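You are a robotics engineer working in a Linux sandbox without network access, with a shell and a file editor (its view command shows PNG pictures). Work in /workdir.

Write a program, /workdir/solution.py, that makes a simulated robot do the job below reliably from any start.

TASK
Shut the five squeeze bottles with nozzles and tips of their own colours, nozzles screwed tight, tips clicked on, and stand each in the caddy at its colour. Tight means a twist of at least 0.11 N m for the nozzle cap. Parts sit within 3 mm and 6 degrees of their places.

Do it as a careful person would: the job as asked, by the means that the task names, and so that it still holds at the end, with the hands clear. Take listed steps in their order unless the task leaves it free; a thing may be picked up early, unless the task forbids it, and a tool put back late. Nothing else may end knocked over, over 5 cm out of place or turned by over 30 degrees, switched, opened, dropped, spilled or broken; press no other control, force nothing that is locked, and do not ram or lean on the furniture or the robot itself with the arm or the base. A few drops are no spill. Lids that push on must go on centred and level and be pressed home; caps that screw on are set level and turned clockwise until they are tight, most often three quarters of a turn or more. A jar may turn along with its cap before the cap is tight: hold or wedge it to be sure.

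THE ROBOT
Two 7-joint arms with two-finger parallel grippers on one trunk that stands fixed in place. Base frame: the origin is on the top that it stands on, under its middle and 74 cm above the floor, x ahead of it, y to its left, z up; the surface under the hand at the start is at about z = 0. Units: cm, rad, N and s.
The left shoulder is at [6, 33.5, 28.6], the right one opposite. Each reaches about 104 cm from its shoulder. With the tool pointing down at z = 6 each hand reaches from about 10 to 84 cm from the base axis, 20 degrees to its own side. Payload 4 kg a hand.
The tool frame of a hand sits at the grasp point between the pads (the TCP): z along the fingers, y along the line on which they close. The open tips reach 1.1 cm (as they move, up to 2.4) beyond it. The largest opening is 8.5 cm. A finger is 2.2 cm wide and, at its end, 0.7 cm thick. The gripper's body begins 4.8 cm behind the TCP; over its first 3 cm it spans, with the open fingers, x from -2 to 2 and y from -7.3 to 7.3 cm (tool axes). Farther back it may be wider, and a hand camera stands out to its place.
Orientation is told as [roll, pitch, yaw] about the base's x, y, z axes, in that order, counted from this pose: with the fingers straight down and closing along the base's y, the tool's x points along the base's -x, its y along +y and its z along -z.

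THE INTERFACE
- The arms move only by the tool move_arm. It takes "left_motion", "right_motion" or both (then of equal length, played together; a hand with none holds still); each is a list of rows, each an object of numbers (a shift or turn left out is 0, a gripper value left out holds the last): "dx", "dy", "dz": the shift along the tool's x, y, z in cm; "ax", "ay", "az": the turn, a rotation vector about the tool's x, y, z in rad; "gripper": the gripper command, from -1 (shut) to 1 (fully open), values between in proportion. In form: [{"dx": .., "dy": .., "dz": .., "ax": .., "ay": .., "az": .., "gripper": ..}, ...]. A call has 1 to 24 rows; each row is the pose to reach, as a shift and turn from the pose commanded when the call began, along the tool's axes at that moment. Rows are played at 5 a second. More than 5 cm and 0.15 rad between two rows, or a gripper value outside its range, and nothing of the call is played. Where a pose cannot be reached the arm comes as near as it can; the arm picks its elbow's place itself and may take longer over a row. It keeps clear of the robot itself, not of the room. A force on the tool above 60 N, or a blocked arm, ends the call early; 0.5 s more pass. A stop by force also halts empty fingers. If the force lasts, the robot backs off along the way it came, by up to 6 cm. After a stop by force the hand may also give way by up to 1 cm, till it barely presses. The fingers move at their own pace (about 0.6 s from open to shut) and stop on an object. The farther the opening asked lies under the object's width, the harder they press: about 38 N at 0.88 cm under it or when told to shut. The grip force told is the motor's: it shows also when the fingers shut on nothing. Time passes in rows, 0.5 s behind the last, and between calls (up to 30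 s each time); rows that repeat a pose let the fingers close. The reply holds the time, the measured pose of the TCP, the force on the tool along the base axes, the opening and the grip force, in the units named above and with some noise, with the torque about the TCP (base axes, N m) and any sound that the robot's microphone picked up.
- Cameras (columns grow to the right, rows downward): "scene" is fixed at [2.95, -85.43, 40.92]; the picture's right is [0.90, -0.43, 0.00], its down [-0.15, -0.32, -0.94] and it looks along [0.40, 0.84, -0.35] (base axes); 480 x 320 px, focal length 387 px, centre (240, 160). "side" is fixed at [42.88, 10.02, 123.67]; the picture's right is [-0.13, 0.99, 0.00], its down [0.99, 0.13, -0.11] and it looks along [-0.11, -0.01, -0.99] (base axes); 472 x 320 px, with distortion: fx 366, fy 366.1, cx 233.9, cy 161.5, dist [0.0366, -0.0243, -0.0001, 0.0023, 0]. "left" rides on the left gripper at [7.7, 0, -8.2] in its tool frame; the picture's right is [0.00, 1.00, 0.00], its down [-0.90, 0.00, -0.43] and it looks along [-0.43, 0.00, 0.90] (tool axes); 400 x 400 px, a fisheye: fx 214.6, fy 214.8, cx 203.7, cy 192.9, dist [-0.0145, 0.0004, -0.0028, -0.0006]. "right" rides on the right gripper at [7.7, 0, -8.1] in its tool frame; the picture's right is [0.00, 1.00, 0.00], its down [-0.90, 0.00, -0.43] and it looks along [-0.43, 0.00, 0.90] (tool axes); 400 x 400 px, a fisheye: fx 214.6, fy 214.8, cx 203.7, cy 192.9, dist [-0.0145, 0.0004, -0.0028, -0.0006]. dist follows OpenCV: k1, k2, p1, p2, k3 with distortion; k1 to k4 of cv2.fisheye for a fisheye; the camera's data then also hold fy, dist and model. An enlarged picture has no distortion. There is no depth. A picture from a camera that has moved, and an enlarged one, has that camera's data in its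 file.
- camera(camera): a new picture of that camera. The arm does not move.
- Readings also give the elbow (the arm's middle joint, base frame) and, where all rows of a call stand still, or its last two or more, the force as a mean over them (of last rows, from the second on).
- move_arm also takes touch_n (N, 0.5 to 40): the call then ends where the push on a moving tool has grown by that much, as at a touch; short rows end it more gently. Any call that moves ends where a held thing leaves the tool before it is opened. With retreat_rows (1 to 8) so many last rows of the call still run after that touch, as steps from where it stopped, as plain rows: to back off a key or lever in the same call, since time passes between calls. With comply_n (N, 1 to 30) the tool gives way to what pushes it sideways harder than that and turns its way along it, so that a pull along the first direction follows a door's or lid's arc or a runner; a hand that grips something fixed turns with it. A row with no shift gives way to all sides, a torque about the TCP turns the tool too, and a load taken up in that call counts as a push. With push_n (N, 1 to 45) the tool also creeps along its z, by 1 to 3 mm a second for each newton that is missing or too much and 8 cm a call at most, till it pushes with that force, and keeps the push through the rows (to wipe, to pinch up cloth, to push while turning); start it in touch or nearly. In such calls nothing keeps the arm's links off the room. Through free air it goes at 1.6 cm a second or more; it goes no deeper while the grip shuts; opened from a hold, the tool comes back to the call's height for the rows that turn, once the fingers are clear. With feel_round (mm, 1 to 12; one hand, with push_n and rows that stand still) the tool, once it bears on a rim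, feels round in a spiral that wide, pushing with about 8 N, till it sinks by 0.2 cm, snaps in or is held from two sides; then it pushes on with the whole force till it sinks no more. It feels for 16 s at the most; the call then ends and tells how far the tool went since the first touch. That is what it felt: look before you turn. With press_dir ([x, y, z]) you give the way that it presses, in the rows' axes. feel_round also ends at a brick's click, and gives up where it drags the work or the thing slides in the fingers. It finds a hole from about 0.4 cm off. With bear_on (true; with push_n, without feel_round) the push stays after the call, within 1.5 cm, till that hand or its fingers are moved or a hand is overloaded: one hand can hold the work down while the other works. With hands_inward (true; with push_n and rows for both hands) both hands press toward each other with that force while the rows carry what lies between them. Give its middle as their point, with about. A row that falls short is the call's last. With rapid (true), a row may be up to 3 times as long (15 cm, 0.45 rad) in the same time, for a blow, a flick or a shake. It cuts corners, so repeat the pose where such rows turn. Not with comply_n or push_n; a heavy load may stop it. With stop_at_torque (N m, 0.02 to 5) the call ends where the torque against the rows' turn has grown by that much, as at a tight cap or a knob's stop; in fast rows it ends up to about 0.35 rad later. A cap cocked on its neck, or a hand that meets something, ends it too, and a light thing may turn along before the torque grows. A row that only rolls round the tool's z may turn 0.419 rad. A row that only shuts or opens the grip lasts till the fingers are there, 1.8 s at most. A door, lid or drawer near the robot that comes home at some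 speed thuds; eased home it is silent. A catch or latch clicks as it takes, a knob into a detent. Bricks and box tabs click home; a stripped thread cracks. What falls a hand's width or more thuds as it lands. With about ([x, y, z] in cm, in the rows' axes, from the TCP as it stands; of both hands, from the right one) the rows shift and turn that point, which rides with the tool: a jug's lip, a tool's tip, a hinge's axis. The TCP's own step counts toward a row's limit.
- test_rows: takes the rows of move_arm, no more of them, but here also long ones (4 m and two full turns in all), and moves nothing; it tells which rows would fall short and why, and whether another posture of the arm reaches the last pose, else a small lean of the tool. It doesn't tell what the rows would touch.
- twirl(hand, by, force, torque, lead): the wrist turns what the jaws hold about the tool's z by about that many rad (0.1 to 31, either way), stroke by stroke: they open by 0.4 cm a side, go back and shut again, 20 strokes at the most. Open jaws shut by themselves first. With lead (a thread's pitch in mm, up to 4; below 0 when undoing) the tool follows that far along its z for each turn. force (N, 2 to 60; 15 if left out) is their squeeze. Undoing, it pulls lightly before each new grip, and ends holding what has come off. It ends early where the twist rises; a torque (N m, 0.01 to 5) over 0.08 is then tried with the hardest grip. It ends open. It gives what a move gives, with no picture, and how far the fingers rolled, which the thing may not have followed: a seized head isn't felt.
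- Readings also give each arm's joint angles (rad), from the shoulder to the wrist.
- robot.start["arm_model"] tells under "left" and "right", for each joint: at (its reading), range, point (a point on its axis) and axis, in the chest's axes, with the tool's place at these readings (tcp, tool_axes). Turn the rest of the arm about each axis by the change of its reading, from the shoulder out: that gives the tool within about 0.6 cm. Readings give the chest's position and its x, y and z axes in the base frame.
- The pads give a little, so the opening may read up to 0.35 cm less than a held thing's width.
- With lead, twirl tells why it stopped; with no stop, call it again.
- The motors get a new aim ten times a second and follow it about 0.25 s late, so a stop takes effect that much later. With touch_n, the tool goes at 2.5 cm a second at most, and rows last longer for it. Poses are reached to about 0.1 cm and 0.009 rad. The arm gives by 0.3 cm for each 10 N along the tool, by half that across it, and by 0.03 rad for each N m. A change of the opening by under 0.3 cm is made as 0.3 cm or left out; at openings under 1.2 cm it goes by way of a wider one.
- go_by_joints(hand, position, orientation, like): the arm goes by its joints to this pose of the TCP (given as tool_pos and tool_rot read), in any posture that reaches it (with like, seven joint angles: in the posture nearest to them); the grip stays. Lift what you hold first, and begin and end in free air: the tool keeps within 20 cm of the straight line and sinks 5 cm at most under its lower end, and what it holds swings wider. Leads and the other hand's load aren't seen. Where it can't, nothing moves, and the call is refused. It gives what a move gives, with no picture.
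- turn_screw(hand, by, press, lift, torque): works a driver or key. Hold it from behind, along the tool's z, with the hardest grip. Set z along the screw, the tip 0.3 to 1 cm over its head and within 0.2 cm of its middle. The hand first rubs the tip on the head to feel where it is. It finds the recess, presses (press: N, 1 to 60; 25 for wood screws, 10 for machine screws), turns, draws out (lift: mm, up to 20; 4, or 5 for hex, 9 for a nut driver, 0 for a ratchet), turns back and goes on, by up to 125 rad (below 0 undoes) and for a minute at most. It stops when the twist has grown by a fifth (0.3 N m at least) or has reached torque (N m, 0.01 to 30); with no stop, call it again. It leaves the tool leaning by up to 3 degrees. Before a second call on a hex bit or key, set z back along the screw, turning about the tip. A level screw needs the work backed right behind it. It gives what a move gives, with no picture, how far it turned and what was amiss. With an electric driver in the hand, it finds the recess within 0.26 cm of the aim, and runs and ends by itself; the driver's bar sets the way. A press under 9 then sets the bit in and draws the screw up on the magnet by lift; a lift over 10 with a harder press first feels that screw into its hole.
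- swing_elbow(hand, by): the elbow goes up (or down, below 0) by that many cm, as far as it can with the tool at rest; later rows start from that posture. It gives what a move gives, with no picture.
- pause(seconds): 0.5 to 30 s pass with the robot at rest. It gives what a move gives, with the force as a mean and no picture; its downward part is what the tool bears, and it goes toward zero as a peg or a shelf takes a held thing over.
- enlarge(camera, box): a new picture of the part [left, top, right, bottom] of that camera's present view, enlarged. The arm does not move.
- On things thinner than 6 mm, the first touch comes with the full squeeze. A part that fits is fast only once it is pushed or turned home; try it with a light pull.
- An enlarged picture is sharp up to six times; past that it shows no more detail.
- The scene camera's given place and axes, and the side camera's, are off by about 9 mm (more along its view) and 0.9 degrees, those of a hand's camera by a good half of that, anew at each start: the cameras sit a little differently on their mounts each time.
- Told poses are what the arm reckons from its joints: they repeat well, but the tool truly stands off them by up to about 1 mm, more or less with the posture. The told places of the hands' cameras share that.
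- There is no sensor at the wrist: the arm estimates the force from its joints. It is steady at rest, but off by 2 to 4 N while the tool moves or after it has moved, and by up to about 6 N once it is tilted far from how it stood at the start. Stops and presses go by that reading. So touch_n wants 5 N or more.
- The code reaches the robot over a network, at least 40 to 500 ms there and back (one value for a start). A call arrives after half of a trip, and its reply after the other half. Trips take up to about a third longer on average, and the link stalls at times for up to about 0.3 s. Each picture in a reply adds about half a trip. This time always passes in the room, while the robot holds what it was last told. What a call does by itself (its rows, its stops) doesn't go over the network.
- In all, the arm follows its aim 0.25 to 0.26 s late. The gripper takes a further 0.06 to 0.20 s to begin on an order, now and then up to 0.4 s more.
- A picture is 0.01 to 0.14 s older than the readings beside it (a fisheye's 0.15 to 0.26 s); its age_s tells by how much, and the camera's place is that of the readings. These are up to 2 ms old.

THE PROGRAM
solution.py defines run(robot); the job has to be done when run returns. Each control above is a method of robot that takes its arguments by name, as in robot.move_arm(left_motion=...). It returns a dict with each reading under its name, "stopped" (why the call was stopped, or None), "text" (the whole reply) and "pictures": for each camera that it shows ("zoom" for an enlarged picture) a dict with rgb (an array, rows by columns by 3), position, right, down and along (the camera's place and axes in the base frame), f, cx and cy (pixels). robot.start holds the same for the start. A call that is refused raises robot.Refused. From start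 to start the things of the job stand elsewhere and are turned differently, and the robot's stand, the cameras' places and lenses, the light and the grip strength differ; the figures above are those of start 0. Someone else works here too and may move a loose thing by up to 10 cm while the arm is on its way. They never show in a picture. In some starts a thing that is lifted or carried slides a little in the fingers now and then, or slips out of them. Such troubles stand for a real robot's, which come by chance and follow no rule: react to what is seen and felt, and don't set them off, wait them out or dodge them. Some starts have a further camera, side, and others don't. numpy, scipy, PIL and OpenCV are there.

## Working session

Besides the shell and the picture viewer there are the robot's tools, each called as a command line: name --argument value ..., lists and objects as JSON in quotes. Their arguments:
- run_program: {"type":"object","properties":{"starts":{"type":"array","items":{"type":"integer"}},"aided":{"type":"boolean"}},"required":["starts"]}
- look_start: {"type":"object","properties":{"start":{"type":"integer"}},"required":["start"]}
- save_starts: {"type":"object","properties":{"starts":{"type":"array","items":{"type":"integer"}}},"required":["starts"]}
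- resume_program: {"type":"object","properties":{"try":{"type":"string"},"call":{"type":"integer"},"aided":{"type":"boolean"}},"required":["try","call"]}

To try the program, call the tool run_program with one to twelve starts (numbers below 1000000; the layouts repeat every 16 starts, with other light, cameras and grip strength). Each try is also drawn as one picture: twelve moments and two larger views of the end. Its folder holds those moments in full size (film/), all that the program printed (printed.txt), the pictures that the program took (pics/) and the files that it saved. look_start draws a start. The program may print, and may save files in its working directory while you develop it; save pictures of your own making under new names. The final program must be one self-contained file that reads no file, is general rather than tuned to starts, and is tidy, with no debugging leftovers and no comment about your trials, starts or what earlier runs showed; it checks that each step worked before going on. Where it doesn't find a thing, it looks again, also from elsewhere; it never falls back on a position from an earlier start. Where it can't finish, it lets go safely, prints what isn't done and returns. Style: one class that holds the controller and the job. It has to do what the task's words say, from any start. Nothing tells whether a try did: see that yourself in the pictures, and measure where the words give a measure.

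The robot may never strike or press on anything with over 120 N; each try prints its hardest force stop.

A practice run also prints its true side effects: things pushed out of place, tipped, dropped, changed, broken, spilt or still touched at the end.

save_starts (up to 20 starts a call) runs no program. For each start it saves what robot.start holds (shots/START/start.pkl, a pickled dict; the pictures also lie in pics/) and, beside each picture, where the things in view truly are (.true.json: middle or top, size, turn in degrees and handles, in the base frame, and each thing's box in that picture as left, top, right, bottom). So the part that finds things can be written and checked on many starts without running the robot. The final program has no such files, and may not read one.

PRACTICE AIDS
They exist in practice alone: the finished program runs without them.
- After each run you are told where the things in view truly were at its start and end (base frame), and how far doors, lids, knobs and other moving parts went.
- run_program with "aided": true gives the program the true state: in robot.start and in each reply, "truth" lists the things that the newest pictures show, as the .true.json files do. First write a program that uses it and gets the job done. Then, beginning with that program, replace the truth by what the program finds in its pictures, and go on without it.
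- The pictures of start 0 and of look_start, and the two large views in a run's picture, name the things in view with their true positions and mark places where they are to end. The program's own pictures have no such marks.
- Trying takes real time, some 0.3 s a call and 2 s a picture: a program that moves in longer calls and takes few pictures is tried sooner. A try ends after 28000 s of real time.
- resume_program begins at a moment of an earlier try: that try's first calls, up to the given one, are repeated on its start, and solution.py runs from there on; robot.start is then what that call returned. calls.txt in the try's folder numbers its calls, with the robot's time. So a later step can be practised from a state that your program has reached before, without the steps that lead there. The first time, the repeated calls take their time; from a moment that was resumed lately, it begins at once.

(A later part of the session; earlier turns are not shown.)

run_program --starts '[2004,2005,2011,2000,3006,3073,3040,3081,3056,3085,3064,3031]' --aided true

```text
start 2004: the program ran to its end; ended at 2713 s after 1383 calls; force stops 0; side effects: none; picture: runs/048_start2004/film.png
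truly, at the start (base frame, cm): bottle caddy middle [30.7, 3.8, 2.1], turned 179.0 degrees; squeeze bottle middle [39.3, 35.3, 6.4], turned 29.0 degrees; squeeze bottle middle [26.8, 43.2, 6.4], turned 14.0 degrees; squeeze bottle middle [30.7, 28.5, 6.4], turned 81.0 degrees; squeeze bottle middle [21.4, 13.2, 3.5], turned 124.0 degrees; squeeze bottle middle [18.4, 42.6, 2.1], turned 83.0 degrees; nozzle cap middle [45.1, -30.0, 2.3], turned 162.0 degrees; tip cap middle [42.7, -49.4, 0.7], turned -104.0 degrees; nozzle cap middle [28.5, -17.0, 1.4], turned 0.0 degrees; tip cap middle [12.7, -16.8, 0.7], turned 100.0 degrees; nozzle cap middle [33.7, -32.1, 2.3], turned 64.0 degrees; tip cap middle [35.5, -40.2, 1.6], turned 158.0 degrees; nozzle cap middle [18.9, -6.9, 1.4], turned 26.0 degrees; tip cap middle [13.5, -42.7, 0.7], turned 70.0 degrees; nozzle cap middle [52.0, -31.5, 1.4], turned 90.0 degrees; tip cap middle [50.9, -39.9, 0.6], turned 21.0 degrees
truly, at the end (base frame, cm): bottle caddy middle [30.7, 3.8, 2.1], turned 179.0 degrees; squeeze bottle middle [41.8, 2.5, 6.5], turned -40.0 degrees; squeeze bottle middle [36.3, 2.6, 6.5], turned 30.0 degrees; squeeze bottle middle [30.6, 2.7, 6.5], turned -143.0 degrees; squeeze bottle middle [25.0, 3.0, 6.5], turned 30.0 degrees; squeeze bottle middle [19.4, 2.9, 6.5], turned -166.0 degrees; nozzle cap middle [41.8, 2.5, 12.7], turned -24.0 degrees; tip cap middle [41.8, 2.5, 14.4], turned -28.0 degrees; nozzle cap middle [36.3, 2.6, 12.7], turned -75.0 degrees; tip cap middle [36.3, 2.6, 14.4], turned -90.0 degrees; nozzle cap middle [30.6, 2.7, 12.7], turned 33.0 degrees; tip cap middle [30.6, 2.7, 14.4], turned 58.0 degrees; nozzle cap middle [25.0, 3.0, 12.7], turned -85.0 degrees; tip cap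 middle [25.0, 3.0, 14.4], turned -100.0 degrees; nozzle cap middle [19.4, 2.9, 12.7], turned 58.0 degrees; tip cap middle [19.4, 2.9, 14.4], turned -171.0 degrees
all five bottles are shut and stand in the caddy
clock 2713 calls 1383 cpu 245

start 2005: the program ran to its end; ended at 2748 s after 1635 calls; force stops 0; side effects: none; picture: runs/048_start2005/film.png
truly, at the start (base frame, cm): bottle caddy middle [26.6, -5.1, 2.1], turned 5.0 degrees; squeeze bottle middle [33.2, 30.2, 6.4], turned -76.0 degrees; squeeze bottle middle [18.7, 34.3, 6.4], turned 112.0 degrees; squeeze bottle middle [31.9, 22.7, 6.4], turned -101.0 degrees; squeeze bottle middle [30.6, 7.1, 5.5], turned -56.0 degrees; squeeze bottle middle [22.8, 27.0, 6.4], turned -111.0 degrees; nozzle cap middle [28.6, -15.9, 1.4], turned -153.0 degrees; tip cap middle [14.2, -14.2, 0.7], turned 72.0 degrees; nozzle cap middle [41.6, -39.5, 2.3], turned -22.0 degrees; tip cap middle [41.3, -34.0, 1.6], turned 18.0 degrees; nozzle cap middle [28.1, -40.3, 2.3], turned 104.0 degrees; tip cap middle [18.7, -43.9, 1.6], turned 90.0 degrees; nozzle cap middle [36.2, -30.8, 2.3], turned -36.0 degrees; tip cap middle [19.6, -33.7, 1.6], turned 96.0 degrees; nozzle cap middle [38.8, -52.6, 1.4], turned -160.0 degrees; tip cap middle [26.6, -45.5, 1.6], turned -23.0 degrees
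truly, at the end (base frame, cm): bottle caddy middle [26.6, -5.2, 2.1], turned 5.0 degrees; squeeze bottle middle [15.4, -5.2, 6.5], turned -56.0 degrees; squeeze bottle middle [20.9, -4.6, 6.5], turned 124.0 degrees; squeeze bottle middle [26.5, -4.2, 6.5], turned -47.0 degrees; squeeze bottle middle [32.0, -3.6, 6.5], turned 48.0 degrees; squeeze bottle middle [37.7, -3.2, 6.5], turned 1.0 degrees; nozzle cap middle [15.4, -5.2, 12.7], turned 34.0 degrees; tip cap middle [15.4, -5.2, 14.4], turned 48.0 degrees; nozzle cap middle [20.9, -4.6, 12.7], turned -36.0 degrees; tip cap middle [20.9, -4.6, 14.4], turned -108.0 degrees; nozzle cap middle [26.5, -4.2, 12.7], turned -166.0 degrees; tip cap middle [26.5, -4.2, 14.4], turned 166.0 degrees; nozzle cap middle [32.0, -3.6, 12.7], turned 29.0 degrees; tip cap middle [32.0, -3.6, 14.4], turned -132.0 degrees; nozzle cap middle [37.7, -3.2, 12.7], turned 37.0 degrees; tip cap middle [37.7, -3.2, 14.4], turned -39.0 degrees
teal: the right hand did not get the teal tip
orange: the orange tip slipped out of the right hand
purple: the purple bottle slipped out of the right hand
all five bottles are shut and stand in the caddy
clock 2748 calls 1635 cpu 272

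start 2011: the program ran to its end; ended at 3364 s after 1966 calls; force stops 0; side effects: none; picture: runs/048_start2011/film.png
truly, at the start (base frame, cm): bottle caddy middle [32.8, 11.4, 2.1], turned -31.0 degrees; squeeze bottle middle [33.8, 43.0, 6.4], turned -52.0 degrees; squeeze bottle middle [28.5, 61.6, 2.1], turned 1.0 degrees; squeeze bottle middle [39.8, 35.7, 6.4], turned -85.0 degrees; squeeze bottle middle [17.3, 33.0, 2.1], turned -88.0 degrees; squeeze bottle middle [15.2, 41.1, 2.1], turned 92.0 degrees; nozzle cap middle [32.4, -40.8, 1.4], turned -102.0 degrees; tip cap middle [35.1, -2.1, 0.7], turned 174.0 degrees; nozzle cap middle [42.6, -13.0, 2.3], turned -5.0 degrees; tip cap middle [16.9, -10.6, 0.7], turned -42.0 degrees; nozzle cap middle [33.8, -17.3, 2.3], turned 0.0 degrees; tip cap middle [13.6, -1.4, 0.7], turned -77.0 degrees; nozzle cap middle [47.4, -24.6, 2.3], turned 91.0 degrees; tip cap middle [56.8, -37.4, 0.7], turned -39.0 degrees; nozzle cap middle [21.2, -4.5, 1.4], turned -154.0 degrees; tip cap middle [46.5, -4.2, 0.7], turned -128.0 degrees
truly, at the end (base frame, cm): bottle caddy middle [32.8, 11.4, 2.1], turned -31.0 degrees; squeeze bottle middle [23.7, 18.0, 6.5], turned 170.0 degrees; squeeze bottle middle [28.4, 15.1, 6.5], turned 32.0 degrees; squeeze bottle middle [33.3, 12.3, 6.5], turned -85.0 degrees; squeeze bottle middle [38.1, 9.5, 6.5], turned 53.0 degrees; squeeze bottle middle [43.0, 6.5, 6.5], turned -142.0 degrees; nozzle cap middle [23.7, 18.0, 12.7], turned -85.0 degrees; tip cap middle [23.7, 18.0, 14.4], turned -83.0 degrees; nozzle cap middle [28.4, 15.1, 12.7], turned 128.0 degrees; tip cap middle [28.4, 15.1, 14.4], turned 105.0 degrees; nozzle cap middle [33.3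, 12.3, 12.7], turned -108.0 degrees; tip cap middle [33.3, 12.3, 14.4], turned -55.0 degrees; nozzle cap middle [38.1, 9.5, 12.7], turned 0.0 degrees; tip cap middle [38.1, 9.5, 14.4], turned -3.0 degrees; nozzle cap middle [43.0, 6.5, 12.7], turned -9.0 degrees; tip cap middle [43.0, 6.5, 14.4], turned 4.0 degrees
orange: the orange tip was not found
purple: the purple nozzle does not go on
all five bottles are shut and stand in the caddy
clock 3364 calls 1966 cpu 341

start 2000: the program ran to its end; ended at 2497 s after 1467 calls; force stops 0; side effects: none; picture: runs/048_start2000/film.png
truly, at the start (base frame, cm): bottle caddy middle [37.5, 9.9, 2.1], turned -85.0 degrees; squeeze bottle middle [40.8, 45.3, 6.4], turned 97.0 degrees; squeeze bottle middle [19.3, 63.0, 2.1], turned 59.0 degrees; squeeze bottle middle [40.6, 37.6, 6.4], turned 74.0 degrees; squeeze bottle middle [18.9, 24.1, 5.5], turned 79.0 degrees; squeeze bottle middle [29.8, 40.0, 6.4], turned -105.0 degrees; nozzle cap middle [45.6, -21.9, 2.3], turned 100.0 degrees; tip cap middle [42.0, -6.7, 0.6], turned 109.0 degrees; nozzle cap middle [35.1, -41.2, 1.4], turned -33.0 degrees; tip cap middle [46.5, 0.3, 0.7], turned -171.0 degrees; nozzle cap middle [39.8, -15.9, 2.3], turned 134.0 degrees; tip cap middle [25.8, -41.2, 0.7], turned -6.0 degrees; nozzle cap middle [43.5, -38.1, 1.4], turned -82.0 degrees; tip cap middle [56.4, -15.7, 0.7], turned -36.0 degrees; nozzle cap middle [27.9, 4.2, 1.4], turned -110.0 degrees; tip cap middle [56.0, -24.0, 0.7], turned 5.0 degrees
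truly, at the end (base frame, cm): bottle caddy middle [37.6, 10.0, 2.1], turned -85.0 degrees; squeeze bottle middle [37.5, 21.2, 6.5], turned -90.0 degrees; squeeze bottle middle [38.1, 15.7, 6.5], turned 157.0 degrees; squeeze bottle middle [38.6, 10.1, 6.5], turned 116.0 degrees; squeeze bottle middle [39.0, 4.6, 6.5], turned -148.0 degrees; squeeze bottle middle [39.5, -1.1, 6.5], turned -39.0 degrees; nozzle cap middle [37.5, 21.2, 12.7], turned 113.0 degrees; tip cap middle [37.5, 21.2, 14.4], turned -109.0 degrees; nozzle cap middle [38.1, 15.7, 12.7], turned -46.0 degrees; tip cap middle [38.1, 15.7, 14.4], turned -52.0 degrees; nozzle cap middle [38.6, 10.1, 12.7], turned -68.0 degrees; tip cap middle [38.6, 10.1, 14.4], turned -93.0 degrees; nozzle cap middle [39.0, 4.6, 12.7], turned 134.0 degrees; tip cap middle [39.0, 4.6, 14.4], turned 134.0 degrees; nozzle cap middle [39.5, -1.1, 12.7], turned -23.0 degrees; tip cap middle [39.5, -1.1, 14.4], turned -22.0 degrees
orange: the right hand did not get the orange tip
all five bottles are shut and stand in the caddy
clock 2497 calls 1467 cpu 247

start 3006: the program ran to its end; ended at 2636 s after 1476 calls; force stops 0; side effects: none; picture: runs/048_start3006/film.png
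truly, at the start (base frame, cm): bottle caddy middle [37.1, 8.1, 2.1], turned -85.0 degrees; squeeze bottle middle [38.4, 44.4, 6.4], turned -88.0 degrees; squeeze bottle middle [12.4, 50.9, 5.5], turned 139.0 degrees; squeeze bottle middle [35.7, 36.2, 6.4], turned -103.0 degrees; squeeze bottle middle [21.7, 32.4, 6.4], turned -165.0 degrees; squeeze bottle middle [25.0, 44.8, 6.4], turned -62.0 degrees; nozzle cap middle [22.7, -14.6, 1.4], turned 102.0 degrees; tip cap middle [50.0, -26.2, 0.7], turned 53.0 degrees; nozzle cap middle [24.8, -39.6, 1.4], turned 126.0 degrees; tip cap middle [46.1, -28.8, 1.6], turned -35.0 degrees; nozzle cap middle [33.8, -17.4, 2.3], turned -11.0 degrees; tip cap middle [31.0, -10.0, 1.6], turned 174.0 degrees; nozzle cap middle [28.9, 2.6, 1.4], turned 55.0 degrees; tip cap middle [43.3, -10.5, 1.6], turned 19.0 degrees; nozzle cap middle [28.3, -31.8, 2.3], turned -134.0 degrees; tip cap middle [27.7, 21.2, 0.7], turned -178.0 degrees
truly, at the end (base frame, cm): bottle caddy middle [37.1, 8.1, 2.1], turned -86.0 degrees; squeeze bottle middle [37.3, 19.4, 6.5], turned 10.0 degrees; squeeze bottle middle [37.6, 13.8, 6.5], turned 99.0 degrees; squeeze bottle middle [38.2, 8.3, 6.5], turned 129.0 degrees; squeeze bottle middle [38.6, 2.7, 6.5], turned -116.0 degrees; squeeze bottle middle [39.0, -3.0, 6.5], turned -128.0 degrees; nozzle cap middle [37.3, 19.4, 12.7], turned 14.0 degrees; tip cap middle [37.3, 19.4, 14.4], turned 127.0 degrees; nozzle cap middle [37.6, 13.8, 12.7], turned -92.0 degrees; tip cap middle [37.6, 13.8, 14.4], turned -38.0 degrees; nozzle cap middle [38.2, 8.3, 12.7], turned -124.0 degrees; tip cap middle [38.2, 8.3, 14.4], turned -150.0 degrees; nozzle cap middle [38.6, 2.7, 12.7], turned -56.0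 degrees; tip cap middle [38.6, 2.7, 14.4], turned -56.0 degrees; nozzle cap middle [39.0, -3.0, 12.7], turned -27.0 degrees; tip cap middle [39.0, -3.0, 14.4], turned -26.0 degrees
all five bottles are shut and stand in the caddy
clock 2636 calls 1476 cpu 260

start 3073: the program ran to its end; ended at 2393 s after 1584 calls; force stops 0; side effects: none; picture: runs/048_start3073/film.png
truly, at the start (base frame, cm): bottle caddy middle [37.1, 7.6, 2.1], turned -95.0 degrees; squeeze bottle middle [40.5, 43.6, 6.4], turned -69.0 degrees; squeeze bottle middle [28.0, 61.5, 2.1], turned 4.0 degrees; squeeze bottle middle [39.3, 35.9, 6.4], turned 101.0 degrees; squeeze bottle middle [26.5, 29.2, 6.4], turned -160.0 degrees; squeeze bottle middle [16.0, 33.3, 5.5], turned -29.0 degrees; nozzle cap middle [33.6, -28.8, 2.3], turned -119.0 degrees; tip cap middle [52.2, -21.9, 0.7], turned -20.0 degrees; nozzle cap middle [51.4, -30.8, 1.4], turned 67.0 degrees; tip cap middle [23.2, -38.7, 0.7], turned -86.0 degrees; nozzle cap middle [41.3, -23.4, 2.3], turned -1.0 degrees; tip cap middle [43.7, -39.2, 0.7], turned -61.0 degrees; nozzle cap middle [20.7, 15.9, 1.4], turned -133.0 degrees; tip cap middle [19.8, -1.0, 0.7], turned 4.0 degrees; nozzle cap middle [29.3, -30.2, 2.3], turned -24.0 degrees; tip cap middle [21.5, -11.8, 0.6], turned -170.0 degrees
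truly, at the end (base frame, cm): bottle caddy middle [37.1, 7.6, 2.1], turned -95.0 degrees; squeeze bottle middle [39.0, 18.6, 6.5], turned 130.0 degrees; squeeze bottle middle [38.6, 13.0, 6.5], turned -142.0 degrees; squeeze bottle middle [38.2, 7.5, 6.5], turned 155.0 degrees; squeeze bottle middle [37.6, 2.0, 6.5], turned 153.0 degrees; squeeze bottle middle [37.2, -3.6, 6.5], turned 156.0 degrees; nozzle cap middle [39.0, 18.6, 12.7], turned -52.0 degrees; tip cap middle [39.0, 18.6, 14.4], turned -47.0 degrees; nozzle cap middle [38.6, 13.0, 12.7], turned -33.0 degrees; tip cap middle [38.6, 13.0, 14.4], turned -37.0 degrees; nozzle cap middle [38.2, 7.5, 12.7], turned -3.0 degrees; tip cap middle [38.2, 7.5, 14.4], turned -45.0 degrees; nozzle cap middle [37.6, 2.0, 12.7], turned -97.0 degrees; tip cap middle [37.6, 2.0, 14.4], turned 90.0 degrees; nozzle cap middle [37.2, -3.6, 12.7], turned 119.0 degrees; tip cap middle [37.2, -3.6, 14.4], turned -69.0 degrees
teal: the right hand did not get the teal tip
purple: the purple tip slipped out of the right hand
purple: the purple bottle slipped out of the right hand
orange: the orange nozzle slipped out of the right hand
all five bottles are shut and stand in the caddy
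clock 2393 calls 1584 cpu 258

start 3040: the program ran to its end; ended at 2190 s after 1408 calls; force stops 0; side effects: none; picture: runs/048_start3040/film.png
truly, at the start (base frame, cm): bottle caddy middle [37.5, 9.9, 2.1], turned -85.0 degrees; squeeze bottle middle [40.8, 45.3, 6.4], turned 97.0 degrees; squeeze bottle middle [19.3, 63.0, 2.1], turned 59.0 degrees; squeeze bottle middle [40.6, 37.6, 6.4], turned 74.0 degrees; squeeze bottle middle [18.9, 24.1, 5.5], turned 79.0 degrees; squeeze bottle middle [29.8, 40.0, 6.4], turned -105.0 degrees; nozzle cap middle [45.6, -21.9, 2.3], turned 100.0 degrees; tip cap middle [42.0, -6.7, 0.6], turned 109.0 degrees; nozzle cap middle [35.1, -41.2, 1.4], turned -33.0 degrees; tip cap middle [46.5, 0.3, 0.7], turned -171.0 degrees; nozzle cap middle [39.8, -15.9, 2.3], turned 134.0 degrees; tip cap middle [25.8, -41.2, 0.7], turned -6.0 degrees; nozzle cap middle [43.5, -38.1, 1.4], turned -82.0 degrees; tip cap middle [56.4, -15.7, 0.7], turned -36.0 degrees; nozzle cap middle [27.9, 4.2, 1.4], turned -110.0 degrees; tip cap middle [56.0, -24.0, 0.7], turned 5.0 degrees
truly, at the end (base frame, cm): bottle caddy middle [37.5, 9.9, 2.1], turned -85.0 degrees; squeeze bottle middle [37.4, 21.2, 6.5], turned -98.0 degrees; squeeze bottle middle [38.0, 15.6, 6.5], turned -178.0 degrees; squeeze bottle middle [38.6, 10.1, 6.5], turned 110.0 degrees; squeeze bottle middle [39.0, 4.4, 6.5], turned -36.0 degrees; squeeze bottle middle [39.4, -1.1, 6.5], turned -83.0 degrees; nozzle cap middle [37.4, 21.2, 12.7], turned 106.0 degrees; tip cap middle [37.4, 21.2, 14.4], turned -104.0 degrees; nozzle cap middle [38.0, 15.6, 12.7], turned -27.0 degrees; tip cap middle [38.0, 15.6, 14.4], turned -25.0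 degrees; nozzle cap middle [38.6, 10.1, 12.7], turned -62.0 degrees; tip cap middle [38.6, 10.1, 14.4], turned -77.0 degrees; nozzle cap middle [39.0, 4.4, 12.7], turned -112.0 degrees; tip cap middle [39.0, 4.4, 14.4], turned -109.0 degrees; nozzle cap middle [39.4, -1.1, 12.7], turned -68.0 degrees; tip cap middle [39.4, -1.1, 14.4], turned -67.0 degrees
all five bottles are shut and stand in the caddy
clock 2190 calls 1408 cpu 247

start 3081: the program ran to its end; ended at 2449 s after 1616 calls; force stops 0; side effects: none; picture: runs/048_start3081/film.png
truly, at the start (base frame, cm): bottle caddy middle [30.8, 14.0, 2.1], turned -90.0 degrees; squeeze bottle middle [33.1, 49.4, 6.4], turned -144.0 degrees; squeeze bottle middle [3.3, 42.5, 5.5], turned 46.0 degrees; squeeze bottle middle [32.1, 42.9, 6.4], turned 178.0 degrees; squeeze bottle middle [21.5, 24.2, 5.5], turned 12.0 degrees; squeeze bottle middle [24.8, 45.0, 6.4], turned -105.0 degrees; nozzle cap middle [42.3, 1.4, 1.4], turned -7.0 degrees; tip cap middle [38.0, -1.7, 0.6], turned 45.0 degrees; nozzle cap middle [40.8, -24.6, 2.3], turned -123.0 degrees; tip cap middle [37.8, -11.3, 1.6], turned 174.0 degrees; nozzle cap middle [27.4, -17.7, 2.3], turned 72.0 degrees; tip cap middle [58.8, -9.0, 0.7], turned -92.0 degrees; nozzle cap middle [35.9, -26.4, 2.3], turned 29.0 degrees; tip cap middle [38.8, -36.2, 0.7], turned -34.0 degrees; nozzle cap middle [16.0, 1.2, 1.4], turned -48.0 degrees; tip cap middle [38.6, 7.8, 0.7], turned 167.0 degrees
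truly, at the end (base frame, cm): bottle caddy middle [30.8, 14.0, 2.1], turned -90.0 degrees; squeeze bottle middle [31.8, 25.3, 6.5], turned -67.0 degrees; squeeze bottle middle [31.9, 19.7, 6.5], turned 172.0 degrees; squeeze bottle middle [31.9, 14.1, 6.5], turned -144.0 degrees; squeeze bottle middle [31.7, 8.3, 6.5], turned -4.0 degrees; squeeze bottle middle [31.8, 2.9, 6.5], turned -21.0 degrees; nozzle cap middle [31.8, 25.3, 12.7], turned 11.0 degrees; tip cap middle [31.8, 25.3, 14.4], turned -166.0 degrees; nozzle cap middle [31.9, 19.7, 12.7], turned 158.0 degrees; tip cap middle [31.9, 19.7, 14.4], turned 168.0 degrees; nozzle cap middle [31.9, 14.1, 12.7], turned -95.0 degrees; tip cap middle [31.9, 14.1, 14.4], turned -94.0 degrees; nozzle cap middle [31.7, 8.3, 12.7], turned -75.0 degrees; tip cap middle [31.7, 8.3, 14.4], turned -164.0 degrees; nozzle cap middle [31.8, 2.9, 12.7], turned 128.0 degrees; tip cap middle [31.8, 2.9, 14.4], turned 126.0 degrees
teal: the teal tip slipped out of the right hand
teal: the right hand did not get the teal tip
all five bottles are shut and stand in the caddy
clock 2449 calls 1616 cpu 260

start 3056: the program ran to its end; ended at 2745 s after 1950 calls; force stops 0; side effects: none; picture: runs/048_start3056/film.png
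truly, at the start (base frame, cm): bottle caddy middle [37.5, 9.9, 2.1], turned -85.0 degrees; squeeze bottle middle [40.8, 45.3, 6.4], turned 97.0 degrees; squeeze bottle middle [19.3, 63.0, 2.1], turned 59.0 degrees; squeeze bottle middle [40.6, 37.6, 6.4], turned 74.0 degrees; squeeze bottle middle [18.9, 24.1, 5.5], turned 79.0 degrees; squeeze bottle middle [29.8, 40.0, 6.4], turned -105.0 degrees; nozzle cap middle [45.6, -21.9, 2.3], turned 100.0 degrees; tip cap middle [42.0, -6.7, 0.6], turned 109.0 degrees; nozzle cap middle [35.1, -41.2, 1.4], turned -33.0 degrees; tip cap middle [46.5, 0.3, 0.7], turned -171.0 degrees; nozzle cap middle [39.8, -15.9, 2.3], turned 134.0 degrees; tip cap middle [25.8, -41.2, 0.7], turned -6.0 degrees; nozzle cap middle [43.5, -38.1, 1.4], turned -82.0 degrees; tip cap middle [56.4, -15.7, 0.7], turned -36.0 degrees; nozzle cap middle [27.9, 4.2, 1.4], turned -110.0 degrees; tip cap middle [56.0, -24.0, 0.7], turned 5.0 degrees
truly, at the end (base frame, cm): bottle caddy middle [37.5, 9.9, 2.1], turned -85.0 degrees; squeeze bottle middle [37.6, 21.2, 6.5], turned -166.0 degrees; squeeze bottle middle [38.1, 15.7, 6.5], turned -26.0 degrees; squeeze bottle middle [38.4, 10.0, 6.5], turned 25.0 degrees; squeeze bottle middle [38.9, 4.4, 6.5], turned 108.0 degrees; squeeze bottle middle [10.5, 3.3, 2.1], turned -157.0 degrees; nozzle cap middle [37.6, 21.2, 12.7], turned 105.0 degrees; tip cap middle [37.6, 21.2, 14.4], turned -94.0 degrees; nozzle cap middle [38.1, 15.7, 12.7], turned 123.0 degrees; tip cap middle [38.1, 15.7, 14.4], turned 107.0 degrees; nozzle cap middle [38.4, 10.0, 12.7], turned -18.0 degrees; tip cap middle [38.4, 10.0, 14.4], turned -16.0 degrees; nozzle cap middle [38.9, 4.4, 12.7], turned -46.0 degrees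; tip cap middle [38.9, 4.4, 14.4], turned -60.0 degrees; nozzle cap middle [27.9, 4.2, 1.4], turned -110.0 degrees; tip cap middle [56.0, -24.0, 0.7], turned 5.0 degrees
purple: the purple bottle slipped out of the right hand
purple: the purple bottle slipped out of the left hand
purple: the purple bottle cannot be grasped
not done: purple
clock 2745 calls 1950 cpu 263

start 3085: the program ran to its end; ended at 2330 s after 1502 calls; force stops 0; side effects: none; picture: runs/048_start3085/film.png
truly, at the start (base frame, cm): bottle caddy middle [35.8, 9.0, 2.1], turned -90.0 degrees; squeeze bottle middle [36.3, 41.7, 6.4], turned 79.0 degrees; squeeze bottle middle [15.2, 56.2, 2.1], turned 87.0 degrees; squeeze bottle middle [36.4, 34.9, 6.4], turned -160.0 degrees; squeeze bottle middle [16.4, 29.7, 5.5], turned 21.0 degrees; squeeze bottle middle [24.1, 38.4, 6.4], turned 100.0 degrees; nozzle cap middle [43.4, -3.0, 1.4], turned -8.0 degrees; tip cap middle [24.7, 1.2, 0.7], turned -25.0 degrees; nozzle cap middle [50.4, -15.2, 1.4], turned 75.0 degrees; tip cap middle [24.3, -19.1, 1.6], turned 108.0 degrees; nozzle cap middle [30.2, -23.2, 2.3], turned -107.0 degrees; tip cap middle [25.1, -3.9, 0.7], turned -17.0 degrees; nozzle cap middle [33.5, -39.2, 1.4], turned -163.0 degrees; tip cap middle [48.8, -5.9, 0.7], turned -12.0 degrees; nozzle cap middle [42.3, -37.7, 1.4], turned -141.0 degrees; tip cap middle [23.6, 21.5, 0.7], turned -169.0 degrees
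truly, at the end (base frame, cm): bottle caddy middle [35.8, 9.0, 2.1], turned -90.0 degrees; squeeze bottle middle [36.8, 20.2, 6.5], turned 166.0 degrees; squeeze bottle middle [36.8, 14.7, 6.5], turned -140.0 degrees; squeeze bottle middle [36.8, 9.0, 6.5], turned -114.0 degrees; squeeze bottle middle [36.8, 3.4, 6.5], turned -121.0 degrees; squeeze bottle middle [36.8, -2.2, 6.5], turned -59.0 degrees; nozzle cap middle [36.8, 20.2, 12.7], turned -40.0 degrees; tip cap middle [36.8, 20.2, 14.4], turned -37.0 degrees; nozzle cap middle [36.8, 14.7, 12.7], turned -35.0 degrees; tip cap middle [36.8, 14.7, 14.4], turned -10.0 degrees; nozzle cap middle [36.8, 9.0, 12.7], turned -24.0 degrees; tip cap middle [36.8, 9.0, 14.4], turned -27.0 degrees; nozzle cap middle [36.8, 3.4, 12.7], turned 143.0 degrees; tip cap middle [36.8, 3.4, 14.4], turned 140.0 degrees; nozzle cap middle [36.8, -2.2, 12.7], turned 132.0 degrees; tip cap middle [36.8, -2.2, 14.4], turned 127.0 degrees
orange: the right hand did not get the orange tip
all five bottles are shut and stand in the caddy
clock 2330 calls 1502 cpu 260

start 3064: the program ran to its end; ended at 2034 s after 1375 calls; force stops 0; side effects: none; picture: runs/048_start3064/film.png
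truly, at the start (base frame, cm): bottle caddy middle [37.7, -11.1, 2.1], turned 89.0 degrees; squeeze bottle middle [39.8, 24.3, 6.4], turned -70.0 degrees; squeeze bottle middle [14.4, 28.5, 5.5], turned 172.0 degrees; squeeze bottle middle [40.2, 17.1, 6.4], turned 31.0 degrees; squeeze bottle middle [33.8, 13.9, 6.4], turned 84.0 degrees; squeeze bottle middle [27.0, 18.8, 6.4], turned 172.0 degrees; nozzle cap middle [52.5, -38.6, 1.4], turned 82.0 degrees; tip cap middle [16.4, -49.8, 0.7], turned 54.0 degrees; nozzle cap middle [21.4, -37.4, 1.4], turned 51.0 degrees; tip cap middle [37.8, -65.7, 0.7], turned -146.0 degrees; nozzle cap middle [34.9, -45.9, 2.3], turned 61.0 degrees; tip cap middle [30.1, -25.2, 0.7], turned -147.0 degrees; nozzle cap middle [42.3, -42.8, 2.3], turned -176.0 degrees; tip cap middle [47.6, -23.4, 0.7], turned -27.0 degrees; nozzle cap middle [28.7, -63.4, 1.1], turned 98.0 degrees; tip cap middle [26.4, -49.9, 1.6], turned -22.0 degrees
truly, at the end (base frame, cm): bottle caddy middle [37.7, -11.1, 2.1], turned 88.0 degrees; squeeze bottle middle [36.3, -22.3, 6.5], turned -162.0 degrees; squeeze bottle middle [36.6, -16.6, 6.5], turned 76.0 degrees; squeeze bottle middle [36.6, -11.1, 6.5], turned 40.0 degrees; squeeze bottle middle [36.9, -5.4, 6.5], turned 68.0 degrees; squeeze bottle middle [37.1, 0.1, 6.5], turned 7.0 degrees; nozzle cap middle [36.3, -22.3, 12.7], turned -60.0 degrees; tip cap middle [36.3, -22.3, 14.4], turned -75.0 degrees; nozzle cap middle [36.6, -16.6, 12.7], turned -157.0 degrees; tip cap middle [36.6, -16.6, 14.4], turned -154.0 degrees; nozzle cap middle [36.6, -11.1, 12.7], turned -67.0 degrees; tip cap middle [36.6, -11.1, 14.4], turned -63.0 degrees; nozzle cap middle [36.9, -5.4, 12.7],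 turned -60.0 degrees; tip cap middle [36.9, -5.4, 14.4], turned -60.0 degrees; nozzle cap middle [37.1, 0.1, 12.7], turned 133.0 degrees; tip cap middle [37.1, 0.1, 14.4], turned -121.0 degrees
all five bottles are shut and stand in the caddy
clock 2034 calls 1375 cpu 254

start 3031: the program ran to its end; ended at 2138 s after 1408 calls; force stops 0; side effects: none; picture: runs/048_start3031/film.png
truly, at the start (base frame, cm): bottle caddy middle [38.3, -1.8, 2.1], turned 109.0 degrees; squeeze bottle middle [38.7, 36.0, 6.4], turned -72.0 degrees; squeeze bottle middle [14.0, 39.7, 2.1], turned 86.0 degrees; squeeze bottle middle [38.4, 27.4, 6.4], turned -87.0 degrees; squeeze bottle middle [14.3, 2.7, 5.5], turned -23.0 degrees; squeeze bottle middle [28.6, 32.0, 6.4], turned -107.0 degrees; nozzle cap middle [26.2, -48.6, 1.4], turned 102.0 degrees; tip cap middle [41.6, -28.6, 1.5], turned 153.0 degrees; nozzle cap middle [49.7, -41.4, 1.4], turned -73.0 degrees; tip cap middle [37.9, -44.3, 1.5], turned 128.0 degrees; nozzle cap middle [34.3, -32.0, 2.3], turned 108.0 degrees; tip cap middle [50.6, -26.1, 0.6], turned 25.0 degrees; nozzle cap middle [33.6, -40.2, 2.3], turned 159.0 degrees; tip cap middle [17.2, -38.4, 0.7], turned -72.0 degrees; nozzle cap middle [20.8, -43.4, 1.4], turned -120.0 degrees; tip cap middle [30.6, -30.8, 1.5], turned 15.0 degrees
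truly, at the end (base frame, cm): bottle caddy middle [38.3, -1.8, 2.1], turned 109.0 degrees; squeeze bottle middle [40.9, -12.9, 6.5], turned 28.0 degrees; squeeze bottle middle [39.1, -7.4, 6.5], turned 128.0 degrees; squeeze bottle middle [37.3, -2.2, 6.5], turned -162.0 degrees; squeeze bottle middle [35.4, 3.2, 6.5], turned -27.0 degrees; squeeze bottle middle [33.7, 8.4, 6.5], turned -143.0 degrees; nozzle cap middle [40.9, -12.9, 12.7], turned -15.0 degrees; tip cap middle [40.9, -12.9, 14.4], turned 7.0 degrees; nozzle cap middle [39.1, -7.4, 12.7], turned -38.0 degrees; tip cap middle [39.1, -7.4, 14.4], turned -27.0 degrees; nozzle cap middle [37.3, -2.2, 12.7], turned -17.0 degrees; tip cap middle [37.3, -2.2, 14.4], turned 94.0 degrees; nozzle cap middle [35.4, 3.2, 12.7], turned -50.0 degrees; tip cap middle [35.4, 3.2, 14.4], turned -43.0 degrees; nozzle cap middle [33.7, 8.4, 12.7], turned -108.0 degrees; tip cap middle [33.7, 8.4, 14.4], turned 97.0 degrees
teal: the teal bottle slipped out of the right hand
all five bottles are shut and stand in the caddy
clock 2138 calls 1408 cpu 257
```

```bash
cd /workdir && cp -r src src_048 && cat o53b.txt && cat lg.sh && grep -n "SETBACK\|finish\|!!" runs/048_start3056/log.txt | head -40
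```

```text
hand 206 [[0.09, 0.15, 0.19, 0.21], [0.14, 0.26, 0.32, 0.33], [0.36, 0.79, 1.22, 3.26]] [0.6  0.69 0.8 ]
bare 106 [[0.07, 0.13, 0.2, 0.21], [0.13, 0.26, 0.31, 0.32], [0.5, 1.26, 1.72, 2.11]] [0.59 0.66 0.8 ]
top 607 [[0.06, 0.11, 0.16, 0.17], [0.11, 0.25, 0.38, 0.47], [0.4, 0.93, 1.51, 2.27]] [0.58 0.72 0.84]
part 489 [[0.07, 0.13, 0.2, 0.26], [0.14, 0.26, 0.35, 0.4], [0.48, 1.23, 2.52, 5.77]] [0.64 0.69 0.78]
(('033_start9', 71), 'hand') [0.19 0.11 3.26 0.72]
(('037_start25', 77), 'part') [0.15 0.27 3.12 0.77]
(('037_start41', 269), 'part') [0.24 0.29 5.42 0.71]
(('037_start41', 271), 'part') [0.22 0.24 5.77 0.72]
#!/bin/bash
# lg.sh RUN [from-pattern] [max lines]
sed -n "/${2:-finish}/,\$p" runs/$1/log.txt | grep -vE '   travel |make_way|  found' | sed -E 's/ +/ /g; s/\[ /[/g' | cut -c1-${4:-260} | head -${3:-80}
59:102s #103 finish yellow
183:503s #330 finish teal
341:936s #624 finish orange
473:1294s #864 finish purple
487:#882 !! the purple bottle slipped out of the right hand
488:!! SETBACK the purple bottle slipped out of the right hand
531:#955 !! the purple bottle slipped out of the left hand
532:!! SETBACK the purple bottle slipped out of the left hand
553:#999 !! the purple bottle slipped out of the left hand
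554:!! SETBACK the purple bottle slipped out of the left hand
573:!! SETBACK the purple bottle cannot be grasped
575:1510s #1016 finish pink
778:2175s #1455 finish purple
791:!! SETBACK the purple bottle cannot be grasped
818:2325s #1572 finish purple
831:!! SETBACK the purple bottle cannot be grasped
860:2455s #1701 finish purple
873:!! SETBACK the purple bottle cannot be grasped
903:2592s #1830 finish purple
916:!! SETBACK the purple bottle cannot be grasped
```

View /workdir/runs/048_start3056/film.png

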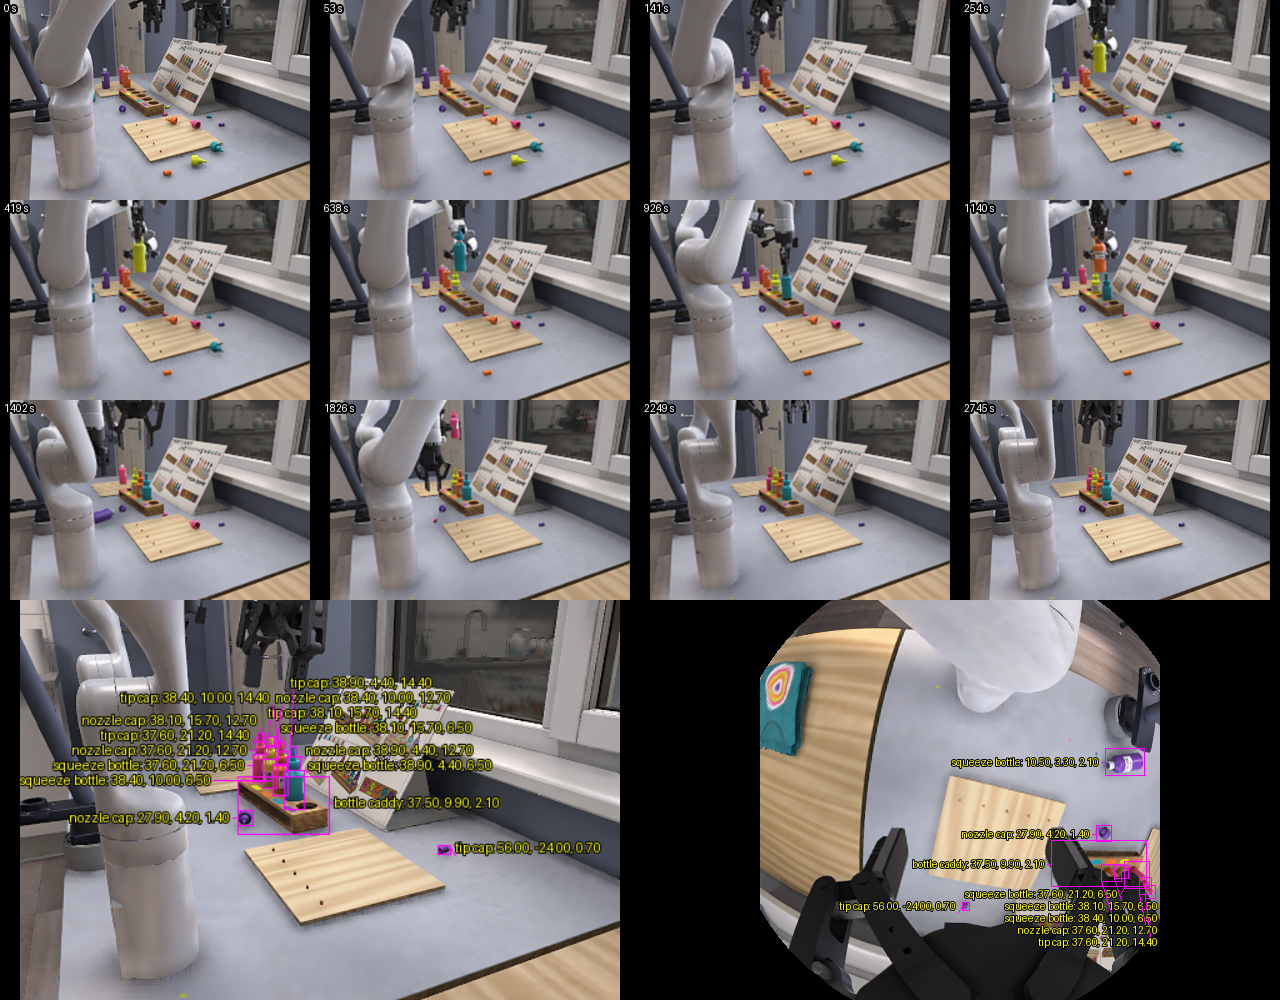

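```bash
cd /workdir && sed -n '473,575p;778,792p' runs/048_start3056/log.txt | sed -E 's/ +/ /g; s/\[ /[/g' | cut -c1-300
```

```text
1294s #864 finish purple
1294s #864 choose_grasp -> {hand=right pose=<[28.08 4.77 2.75] x[-0.34 -0.9 -0.26] z[0.09 0.24 -0.97]> width=2.80 cost=0.93 opening=4.40}
1294s #864 choose_grasp -> {hand=right pose=<[56.01 -24.03 2.6 ] x[1. 0.08 0. ] z[-0. -0. -1.]> width=1.30 cost=0.41 opening=2.90}
1294s #864 hold_up_standing purple
1294s #864 choose_grasp -> {hand=right pose=<[29.77 39.58 9.96] x[-0.24 0.9 0.37] z[-0.1 0.36 -0.93]> width=4.10 cost=1.02 opening=5.70}
1296s #865 travel right, [<[30.93 35.24 21.09] x[-0.24 0.9 0.37] z[-0.1 0.36 -0.93]>, <[30.25
1296s #865 make_way -> True
1304s #871 examine -> b:purple [29.74 39.96 0.9 ] [0. 0. 1.] err [-0.06 -0.04 0. ] tilt 0
1307s #874 examine -> b:purple [29.75 39.96 0.9 ] [0. 0. 1.] err [-0.05 -0.04 0. ] tilt 0
1307s #874 choose_grasp -> {hand=right pose=<[29.86 39.54 9.96] x[-0.24 0.9 0.37] z[-0.1 0.36 -0.93]> width=4.10 cost=0.91 opening=5.70}
1309s #875 feel -> 0.09
1312s #876 close_on -> True
 fit v161 share 0.81 b moved [-0.03 0.01 -0.07] 0.8deg
1316s #880 travel right, [<[31.38 -10.22 29. ] x[-0.81 0.47 0.36] z[-0.31 0.18 -0.93]>, <[3
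#882 !! the purple bottle slipped out of the right hand
!! SETBACK the purple bottle slipped out of the right hand
1319s #882 recover the purple bottle slipped out of the right hand
1319s #882 search [bottle, purple]
1320s #883 travel left, [<[32.82 25.05 30.57] x[-0.5 -0.86 0.1 ] z[-0.05 -0.08 -1. ]>]
1320s #883 make_way -> True
1332s #893 travel left, [<[40.31 25.05 30.57] x[0.5 -0.86 0.1 ] z[0.05 -0.08 -1. ]>]
1337s #900 travel left, [<[44.05 31.53 30.57] x[1. 0. 0.1] z[0.1 0. -1. ]>]
 found b:purple [27.66 35.69 2.95] [-0.13 -0.99 0. ] 
1343s #907 choose_grasp -> {hand=right pose=<[28.08 4.77 2.75] x[-0.34 -0.9 -0.26] z[0.09 0.24 -0.97]> width=2.80 cost=1.22 opening=4.40}
1343s #907 choose_grasp -> {hand=right pose=<[56.01 -24.03 2.6 ] x[1. 0.08 0. ] z[-0. -0. -1.]> width=1.30 cost=0.38 opening=2.90}
1343s #907 hold_up_lying purple
1343s #907 choose_grasp -> None
1343s #907 rearrange [left], [bottle, purple], 
1343s #907 choose_grasp -> {hand=right pose=<[27.04 30.9 3.36] x[0.13 0.99 0. ] z[-0. -0. -1.]> width=4.10 cost=0.64 opening=5.70}
1347s #908 travel right, [<[27.04 30.9 15.36] x[0.13 0.99 0. ] z[-0. -0. -1.]>, <[27.04 30.9 8
1347s #908 make_way -> True
1357s #915 examine -> b:purple [27.86 35.49 2.95] [-0.12 -0.99 0. ] err [-0.02 -0.37 -0.05] tilt 90
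1360s #918 examine -> b:purple [27.89 35.68 2.95] [-0.12 -0.99 0. ] err [0.01 -0.18 -0.05] tilt 90
1360s #918 choose_grasp -> {hand=right pose=<[27.3 30.89 3.36] x[0.12 0.99 0. ] z[-0. -0. -1.]> width=4.10 cost=0.36 opening=5.70}
1362s #919 feel -> 0.05
1365s #920 close_on -> True
 fit v167 share 0.79 b moved [-0.07 0.08 -0.05] 0.3deg
1369s #924 put_down right, False, 
1369s #924 choose_grasp -> {hand=left pose=<[18.16 -0.93 2.46] x[0.92 0.38 0. ] z[-0. -0. -1.]> width=4.10 cost=0.59 opening=5.70}
1369s #924 travel right, [<[18.27 -0.89 8.53] x[-0.92 -0.38 -0. ] z[0. 0. -1.]>, <[18.27 -0.89
 fit v168 share 0.79 b moved [0.08 -0. 0.01] 0.8deg
1379s #930 travel right, [<[18.2 -0.92 8.57] x[-0.92 -0.38 0.01] z[-0.01 -0. -1. ]>, <[18.2 
1380s #931 feel -> 0.03
1383s #932 feel -> 1.15
1386s #933 release right, 9
1388s #935 choose_grasp -> {hand=right pose=<[28.08 4.77 2.75] x[-0.34 -0.9 -0.26] z[0.09 0.24 -0.97]> width=2.80 cost=0.86 opening=4.40}
1388s #935 choose_grasp -> {hand=right pose=<[56.01 -24.03 2.6 ] x[1. 0.08 0. ] z[-0. -0. -1.]> width=1.30 cost=0.48 opening=2.90}
1388s #935 hold_up_lying purple
1388s #935 choose_grasp -> {hand=left pose=<[18.11 -0.96 2.46] x[0.93 0.38 0. ] z[-0. -0. -1.]> width=4.10 cost=0.58 opening=5.70}
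1390s #936 travel left, [<[18.11 -0.96 14.46] x[0.93 0.38 0. ] z[-0. -0. -1.]>, <[18.11 -0.96 7.
1390s #936 make_way -> True
1404s #943 examine -> b:purple [13.33 -2.91 2.05] [0.93 0.38 0. ] err [-0.17 -0.24 -0.05] tilt 90
1407s #946 examine -> b:purple [13.33 -2.93 2.05] [0.93 0.38 0. ] err [-0.18 -0.27 -0.05] tilt 90
1407s #946 choose_grasp -> {hand=left pose=<[17.75 -1.14 2.46] x[0.93 0.38 0. ] z[-0. -0. -1.]> width=4.10 cost=0.29 opening=5.70}
1409s #947 feel -> 0.06
1412s #948 close_on -> True
 fit v171 share 0.72 b moved [0.03 -0.2 -0.05] 0.2deg
1416s #952 travel left, [<[31.21 -9.55 24.8 ] x[-0. -0. 1.] z[-0.42 -0.91 -0. ]>]
#955 !! the purple bottle slipped out of the left hand
!! SETBACK the purple bottle slipped out of the left hand
1430s #955 recover the purple bottle slipped out of the left hand
1432s #957 search [bottle, purple]
1433s #958 travel right, [<[20.97 -1.74 30.57] x[0.86 0.5 0.1 ] z[0.08 0.05 -1. ]>]
1433s #958 make_way -> True
1443s #967 travel right, [<[20.97 -9.22 30.57] x[0.86 -0.5 0.1 ] z[0.08 -0.05 -1. ]>]
1449s #974 travel right, [<[14.49 -12.97 30.57] x[-0. -1. 0.1] z[-0. -0.1 -1. ]>]
 found b:purple [10.8 5.9 2.05] [0.95 -0.31 0. ] 
1457s #982 choose_grasp -> {hand=right pose=<[28.08 4.77 2.75] x[0.34 0.9 0.26] z[0.09 0.24 -0.97]> width=2.80 cost=1.44 opening=4.40}
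1457s #982 choose_grasp -> {hand=right pose=<[56.01 -24.03 2.6 ] x[1. 0.08 0. ] z[-0. -0. -1.]> width=1.30 cost=0.58 opening=2.90}
1457s #982 hold_up_lying purple
1457s #982 choose_grasp -> {hand=left pose=<[15.33 4.4 2.46] x[0.95 -0.31 0. ] z[-0. 0. -1.]> width=4.10 cost=2.11 opening=5.70}
1461s #983 travel left, [<[15.33 4.4 14.46] x[0.95 -0.31 0. ] z[-0. 0. -1.]>, <[15.33 4.4 
1472s #987 examine -> b:purple [10.46 5.7 2.05] [0.95 -0.32 0. ] err [-0.22 -0.25 -0.05] tilt 90
1475s #990 examine -> b:purple [10.45 5.71 2.05] [0.95 -0.32 0. ] err [-0.23 -0.25 -0.05] tilt 90
1475s #990 choose_grasp -> {hand=left pose=<[14.98 4.18 2.46] x[0.95 -0.32 0. ] z[-0. 0. -1.]> width=4.10 cost=1.51 opening=5.70}
1477s #991 feel -> 0.06
1480s #992 close_on -> True
 fit v177 share 0.82 b moved [-0.1 -0.3 -0.03] 0.5deg
1483s #996 travel left, [<[31.21 -9.55 24.8 ] x[-0. -0. 1.] z[-0.42 -0.91 -0. ]>]
1483s #996 make_way -> True
#999 !! the purple bottle slipped out of the left hand
!! SETBACK the purple bottle slipped out of the left hand
1493s #999 recover the purple bottle slipped out of the left hand
1496s #1001 search [bottle, purple]
1497s #1002 travel left, [<[17.64 4.4 30.57] x[1. 0. 0.1] z[0.1 0. -1. ]>]
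1504s #1009 travel left, [<[13.9 10.88 30.57] x[0.5 0.86 0.1 ] z[0.05 0.08 -1. ]>]
 found b:purple [8.09 8.05 2.05] [0.39 -0.92 0. ] 
1510s #1016 choose_grasp -> {hand=right pose=<[28.08 4.77 2.75] x[0.34 0.9 0.26] z[0.09 0.24 -0.97]> width=2.80 cost=1.32 opening=4.40}
1510s #1016 choose_grasp -> {hand=right pose=<[56.01 -24.03 2.6 ] x[1. 0.08 0. ] z[-0. -0. -1.]> width=1.30 cost=0.42 opening=2.90}
1510s #1016 hold_up_lying purple
1510s #1016 choose_grasp -> None
1510s #1016 rearrange [left], [bottle, purple], 
1510s #1016 choose_grasp -> None
1510s #1016 choose_grasp -> None
1510s #1016 choose_grasp -> None
1510s #1016 choose_grasp -> None
1510s #1016 choose_grasp -> None
1510s #1016 choose_grasp -> None
1510s #1016 choose_grasp -> None
1510s #1016 choose_grasp -> None
!! SETBACK the purple bottle cannot be grasped
1510s #1016 recover the purple bottle cannot be grasped
1510s #1016 finish pink
2175s #1455 finish purple
2175s #1455 choose_grasp -> {hand=right pose=<[28.08 4.77 2.75] x[-0.34 -0.9 -0.26] z[0.09 0.24 -0.97]> width=2.80 cost=0.88 opening=4.40}
2175s #1455 choose_grasp -> {hand=right pose=<[56.06 -24.03 2.6 ] x[-1. -0.08 0. ] z[0. 0. -1.]> width=1.30 cost=0.53 opening=2.90}
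2175s #1455 hold_up_lying purple
2175s #1455 choose_grasp -> None
2175s #1455 rearrange [left], [bottle, purple], 
2175s #1455 choose_grasp -> None
2175s #1455 choose_grasp -> None
2175s #1455 choose_grasp -> None
2175s #1455 choose_grasp -> None
2175s #1455 choose_grasp -> None
2175s #1455 choose_grasp -> None
2175s #1455 choose_grasp -> None
!! SETBACK the purple bottle cannot be grasped
2175s #1455 recover the purple bottle cannot be grasped
```

```bash
cd /workdir && sed -n '878,884p;948,957p;990,1001p' runs/048_start3056/calls.txt | cut -c1-400; ls runs/048_start3056 runs/048_start3056/views | head -150 | tr '\n' ' '
```

```text
878 1323.0 s go_by_joints
879 1325.4 s go_by_joints
880 1326.2 s move_arm
881 1329.9 s go_by_joints
882 1330.7 s move_arm
883 1331.7 s pause
884 1331.8 s enlarge
948 1426.0 s go_by_joints
949 1429.8 s go_by_joints
950 1431.0 s move_arm
951 1432.1 s move_arm
952 1433.3 s move_arm
953 1436.2 s go_by_joints
954 1436.9 s move_arm
955 1441.0 s go_by_joints
956 1441.8 s move_arm
957 1442.8 s pause
990 1483.5 s enlarge
991 1486.5 s go_by_joints
992 1487.3 s move_arm
993 1493.4 s go_by_joints
994 1494.6 s move_arm
995 1495.8 s move_arm
996 1497.3 s move_arm
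997 1502.5 s go_by_joints
998 1503.2 s move_arm
999 1504.3 s pause
1000 1504.3 s enlarge
1001 1504.4 s enlarge
runs/048_start3056: calls.txt film film.png log.txt pics printed.txt solution.py views  runs/048_start3056/views: 1.pkl 10.pkl 100.pkl 101.pkl 102.pkl 103.pkl 104.pkl 105.pkl 106.pkl 107.pkl 108.pkl 109.pkl 11.pkl 110.pkl 111.pkl 112.pkl 113.pkl 114.pkl 115.pkl 116.pkl 117.pkl 118.pkl 119.pkl 12.pkl 120.pkl 121.pkl 122.pkl 123.pkl 124.pkl 125.pkl 126.pkl 127.pkl 128.pkl 129.pkl 13.pkl 130.pkl 131.pkl 132.pkl 133.pkl 134.pkl 135.pkl 136.pkl 137.pkl 138.pkl 139.pkl 14.pkl 140.pkl 141.pkl 142.pkl 143.pkl 144.pkl 145.pkl 146.pkl 147.pkl 148.pkl 149.pkl 15.pkl 150.pkl 151.pkl 152.pkl 153.pkl 154.pkl 155.pkl 156.pkl 157.pkl 158.pkl 159.pkl 16.pkl 160.pkl 161.pkl 162.pkl 163.pkl 164.pkl 165.pkl 166.pkl 167.pkl 168.pkl 169.pkl 17.pkl 170.pkl 171.pkl 172.pkl 173.pkl 174.pkl 175.pkl 176.pkl 177.pkl 178.pkl 179.pkl 18.pkl 180.pkl 181.pkl 182.pkl 183.pkl 184.pkl 185.pkl 186.pkl 187.pkl 188.pkl 189.pkl 19.pkl 190.pkl 191.pkl 192.pkl 193.pkl 194.pkl 195.pkl 196.pkl 197.pkl 198.pkl 199.pkl 2.pkl 20.pkl 200.pkl 201.pkl 202.pkl 203.pkl 204.pkl 205.pkl 206.pkl 207.pkl 208.pkl 209.pkl 21.pkl 210.pkl 211.pkl 212.pkl 213.pkl 214.pkl 215.pkl 216.pkl 217.pkl 218.pkl 219.pkl 22.pkl 220.pkl 221.pkl 222.pkl 223.pkl 
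```

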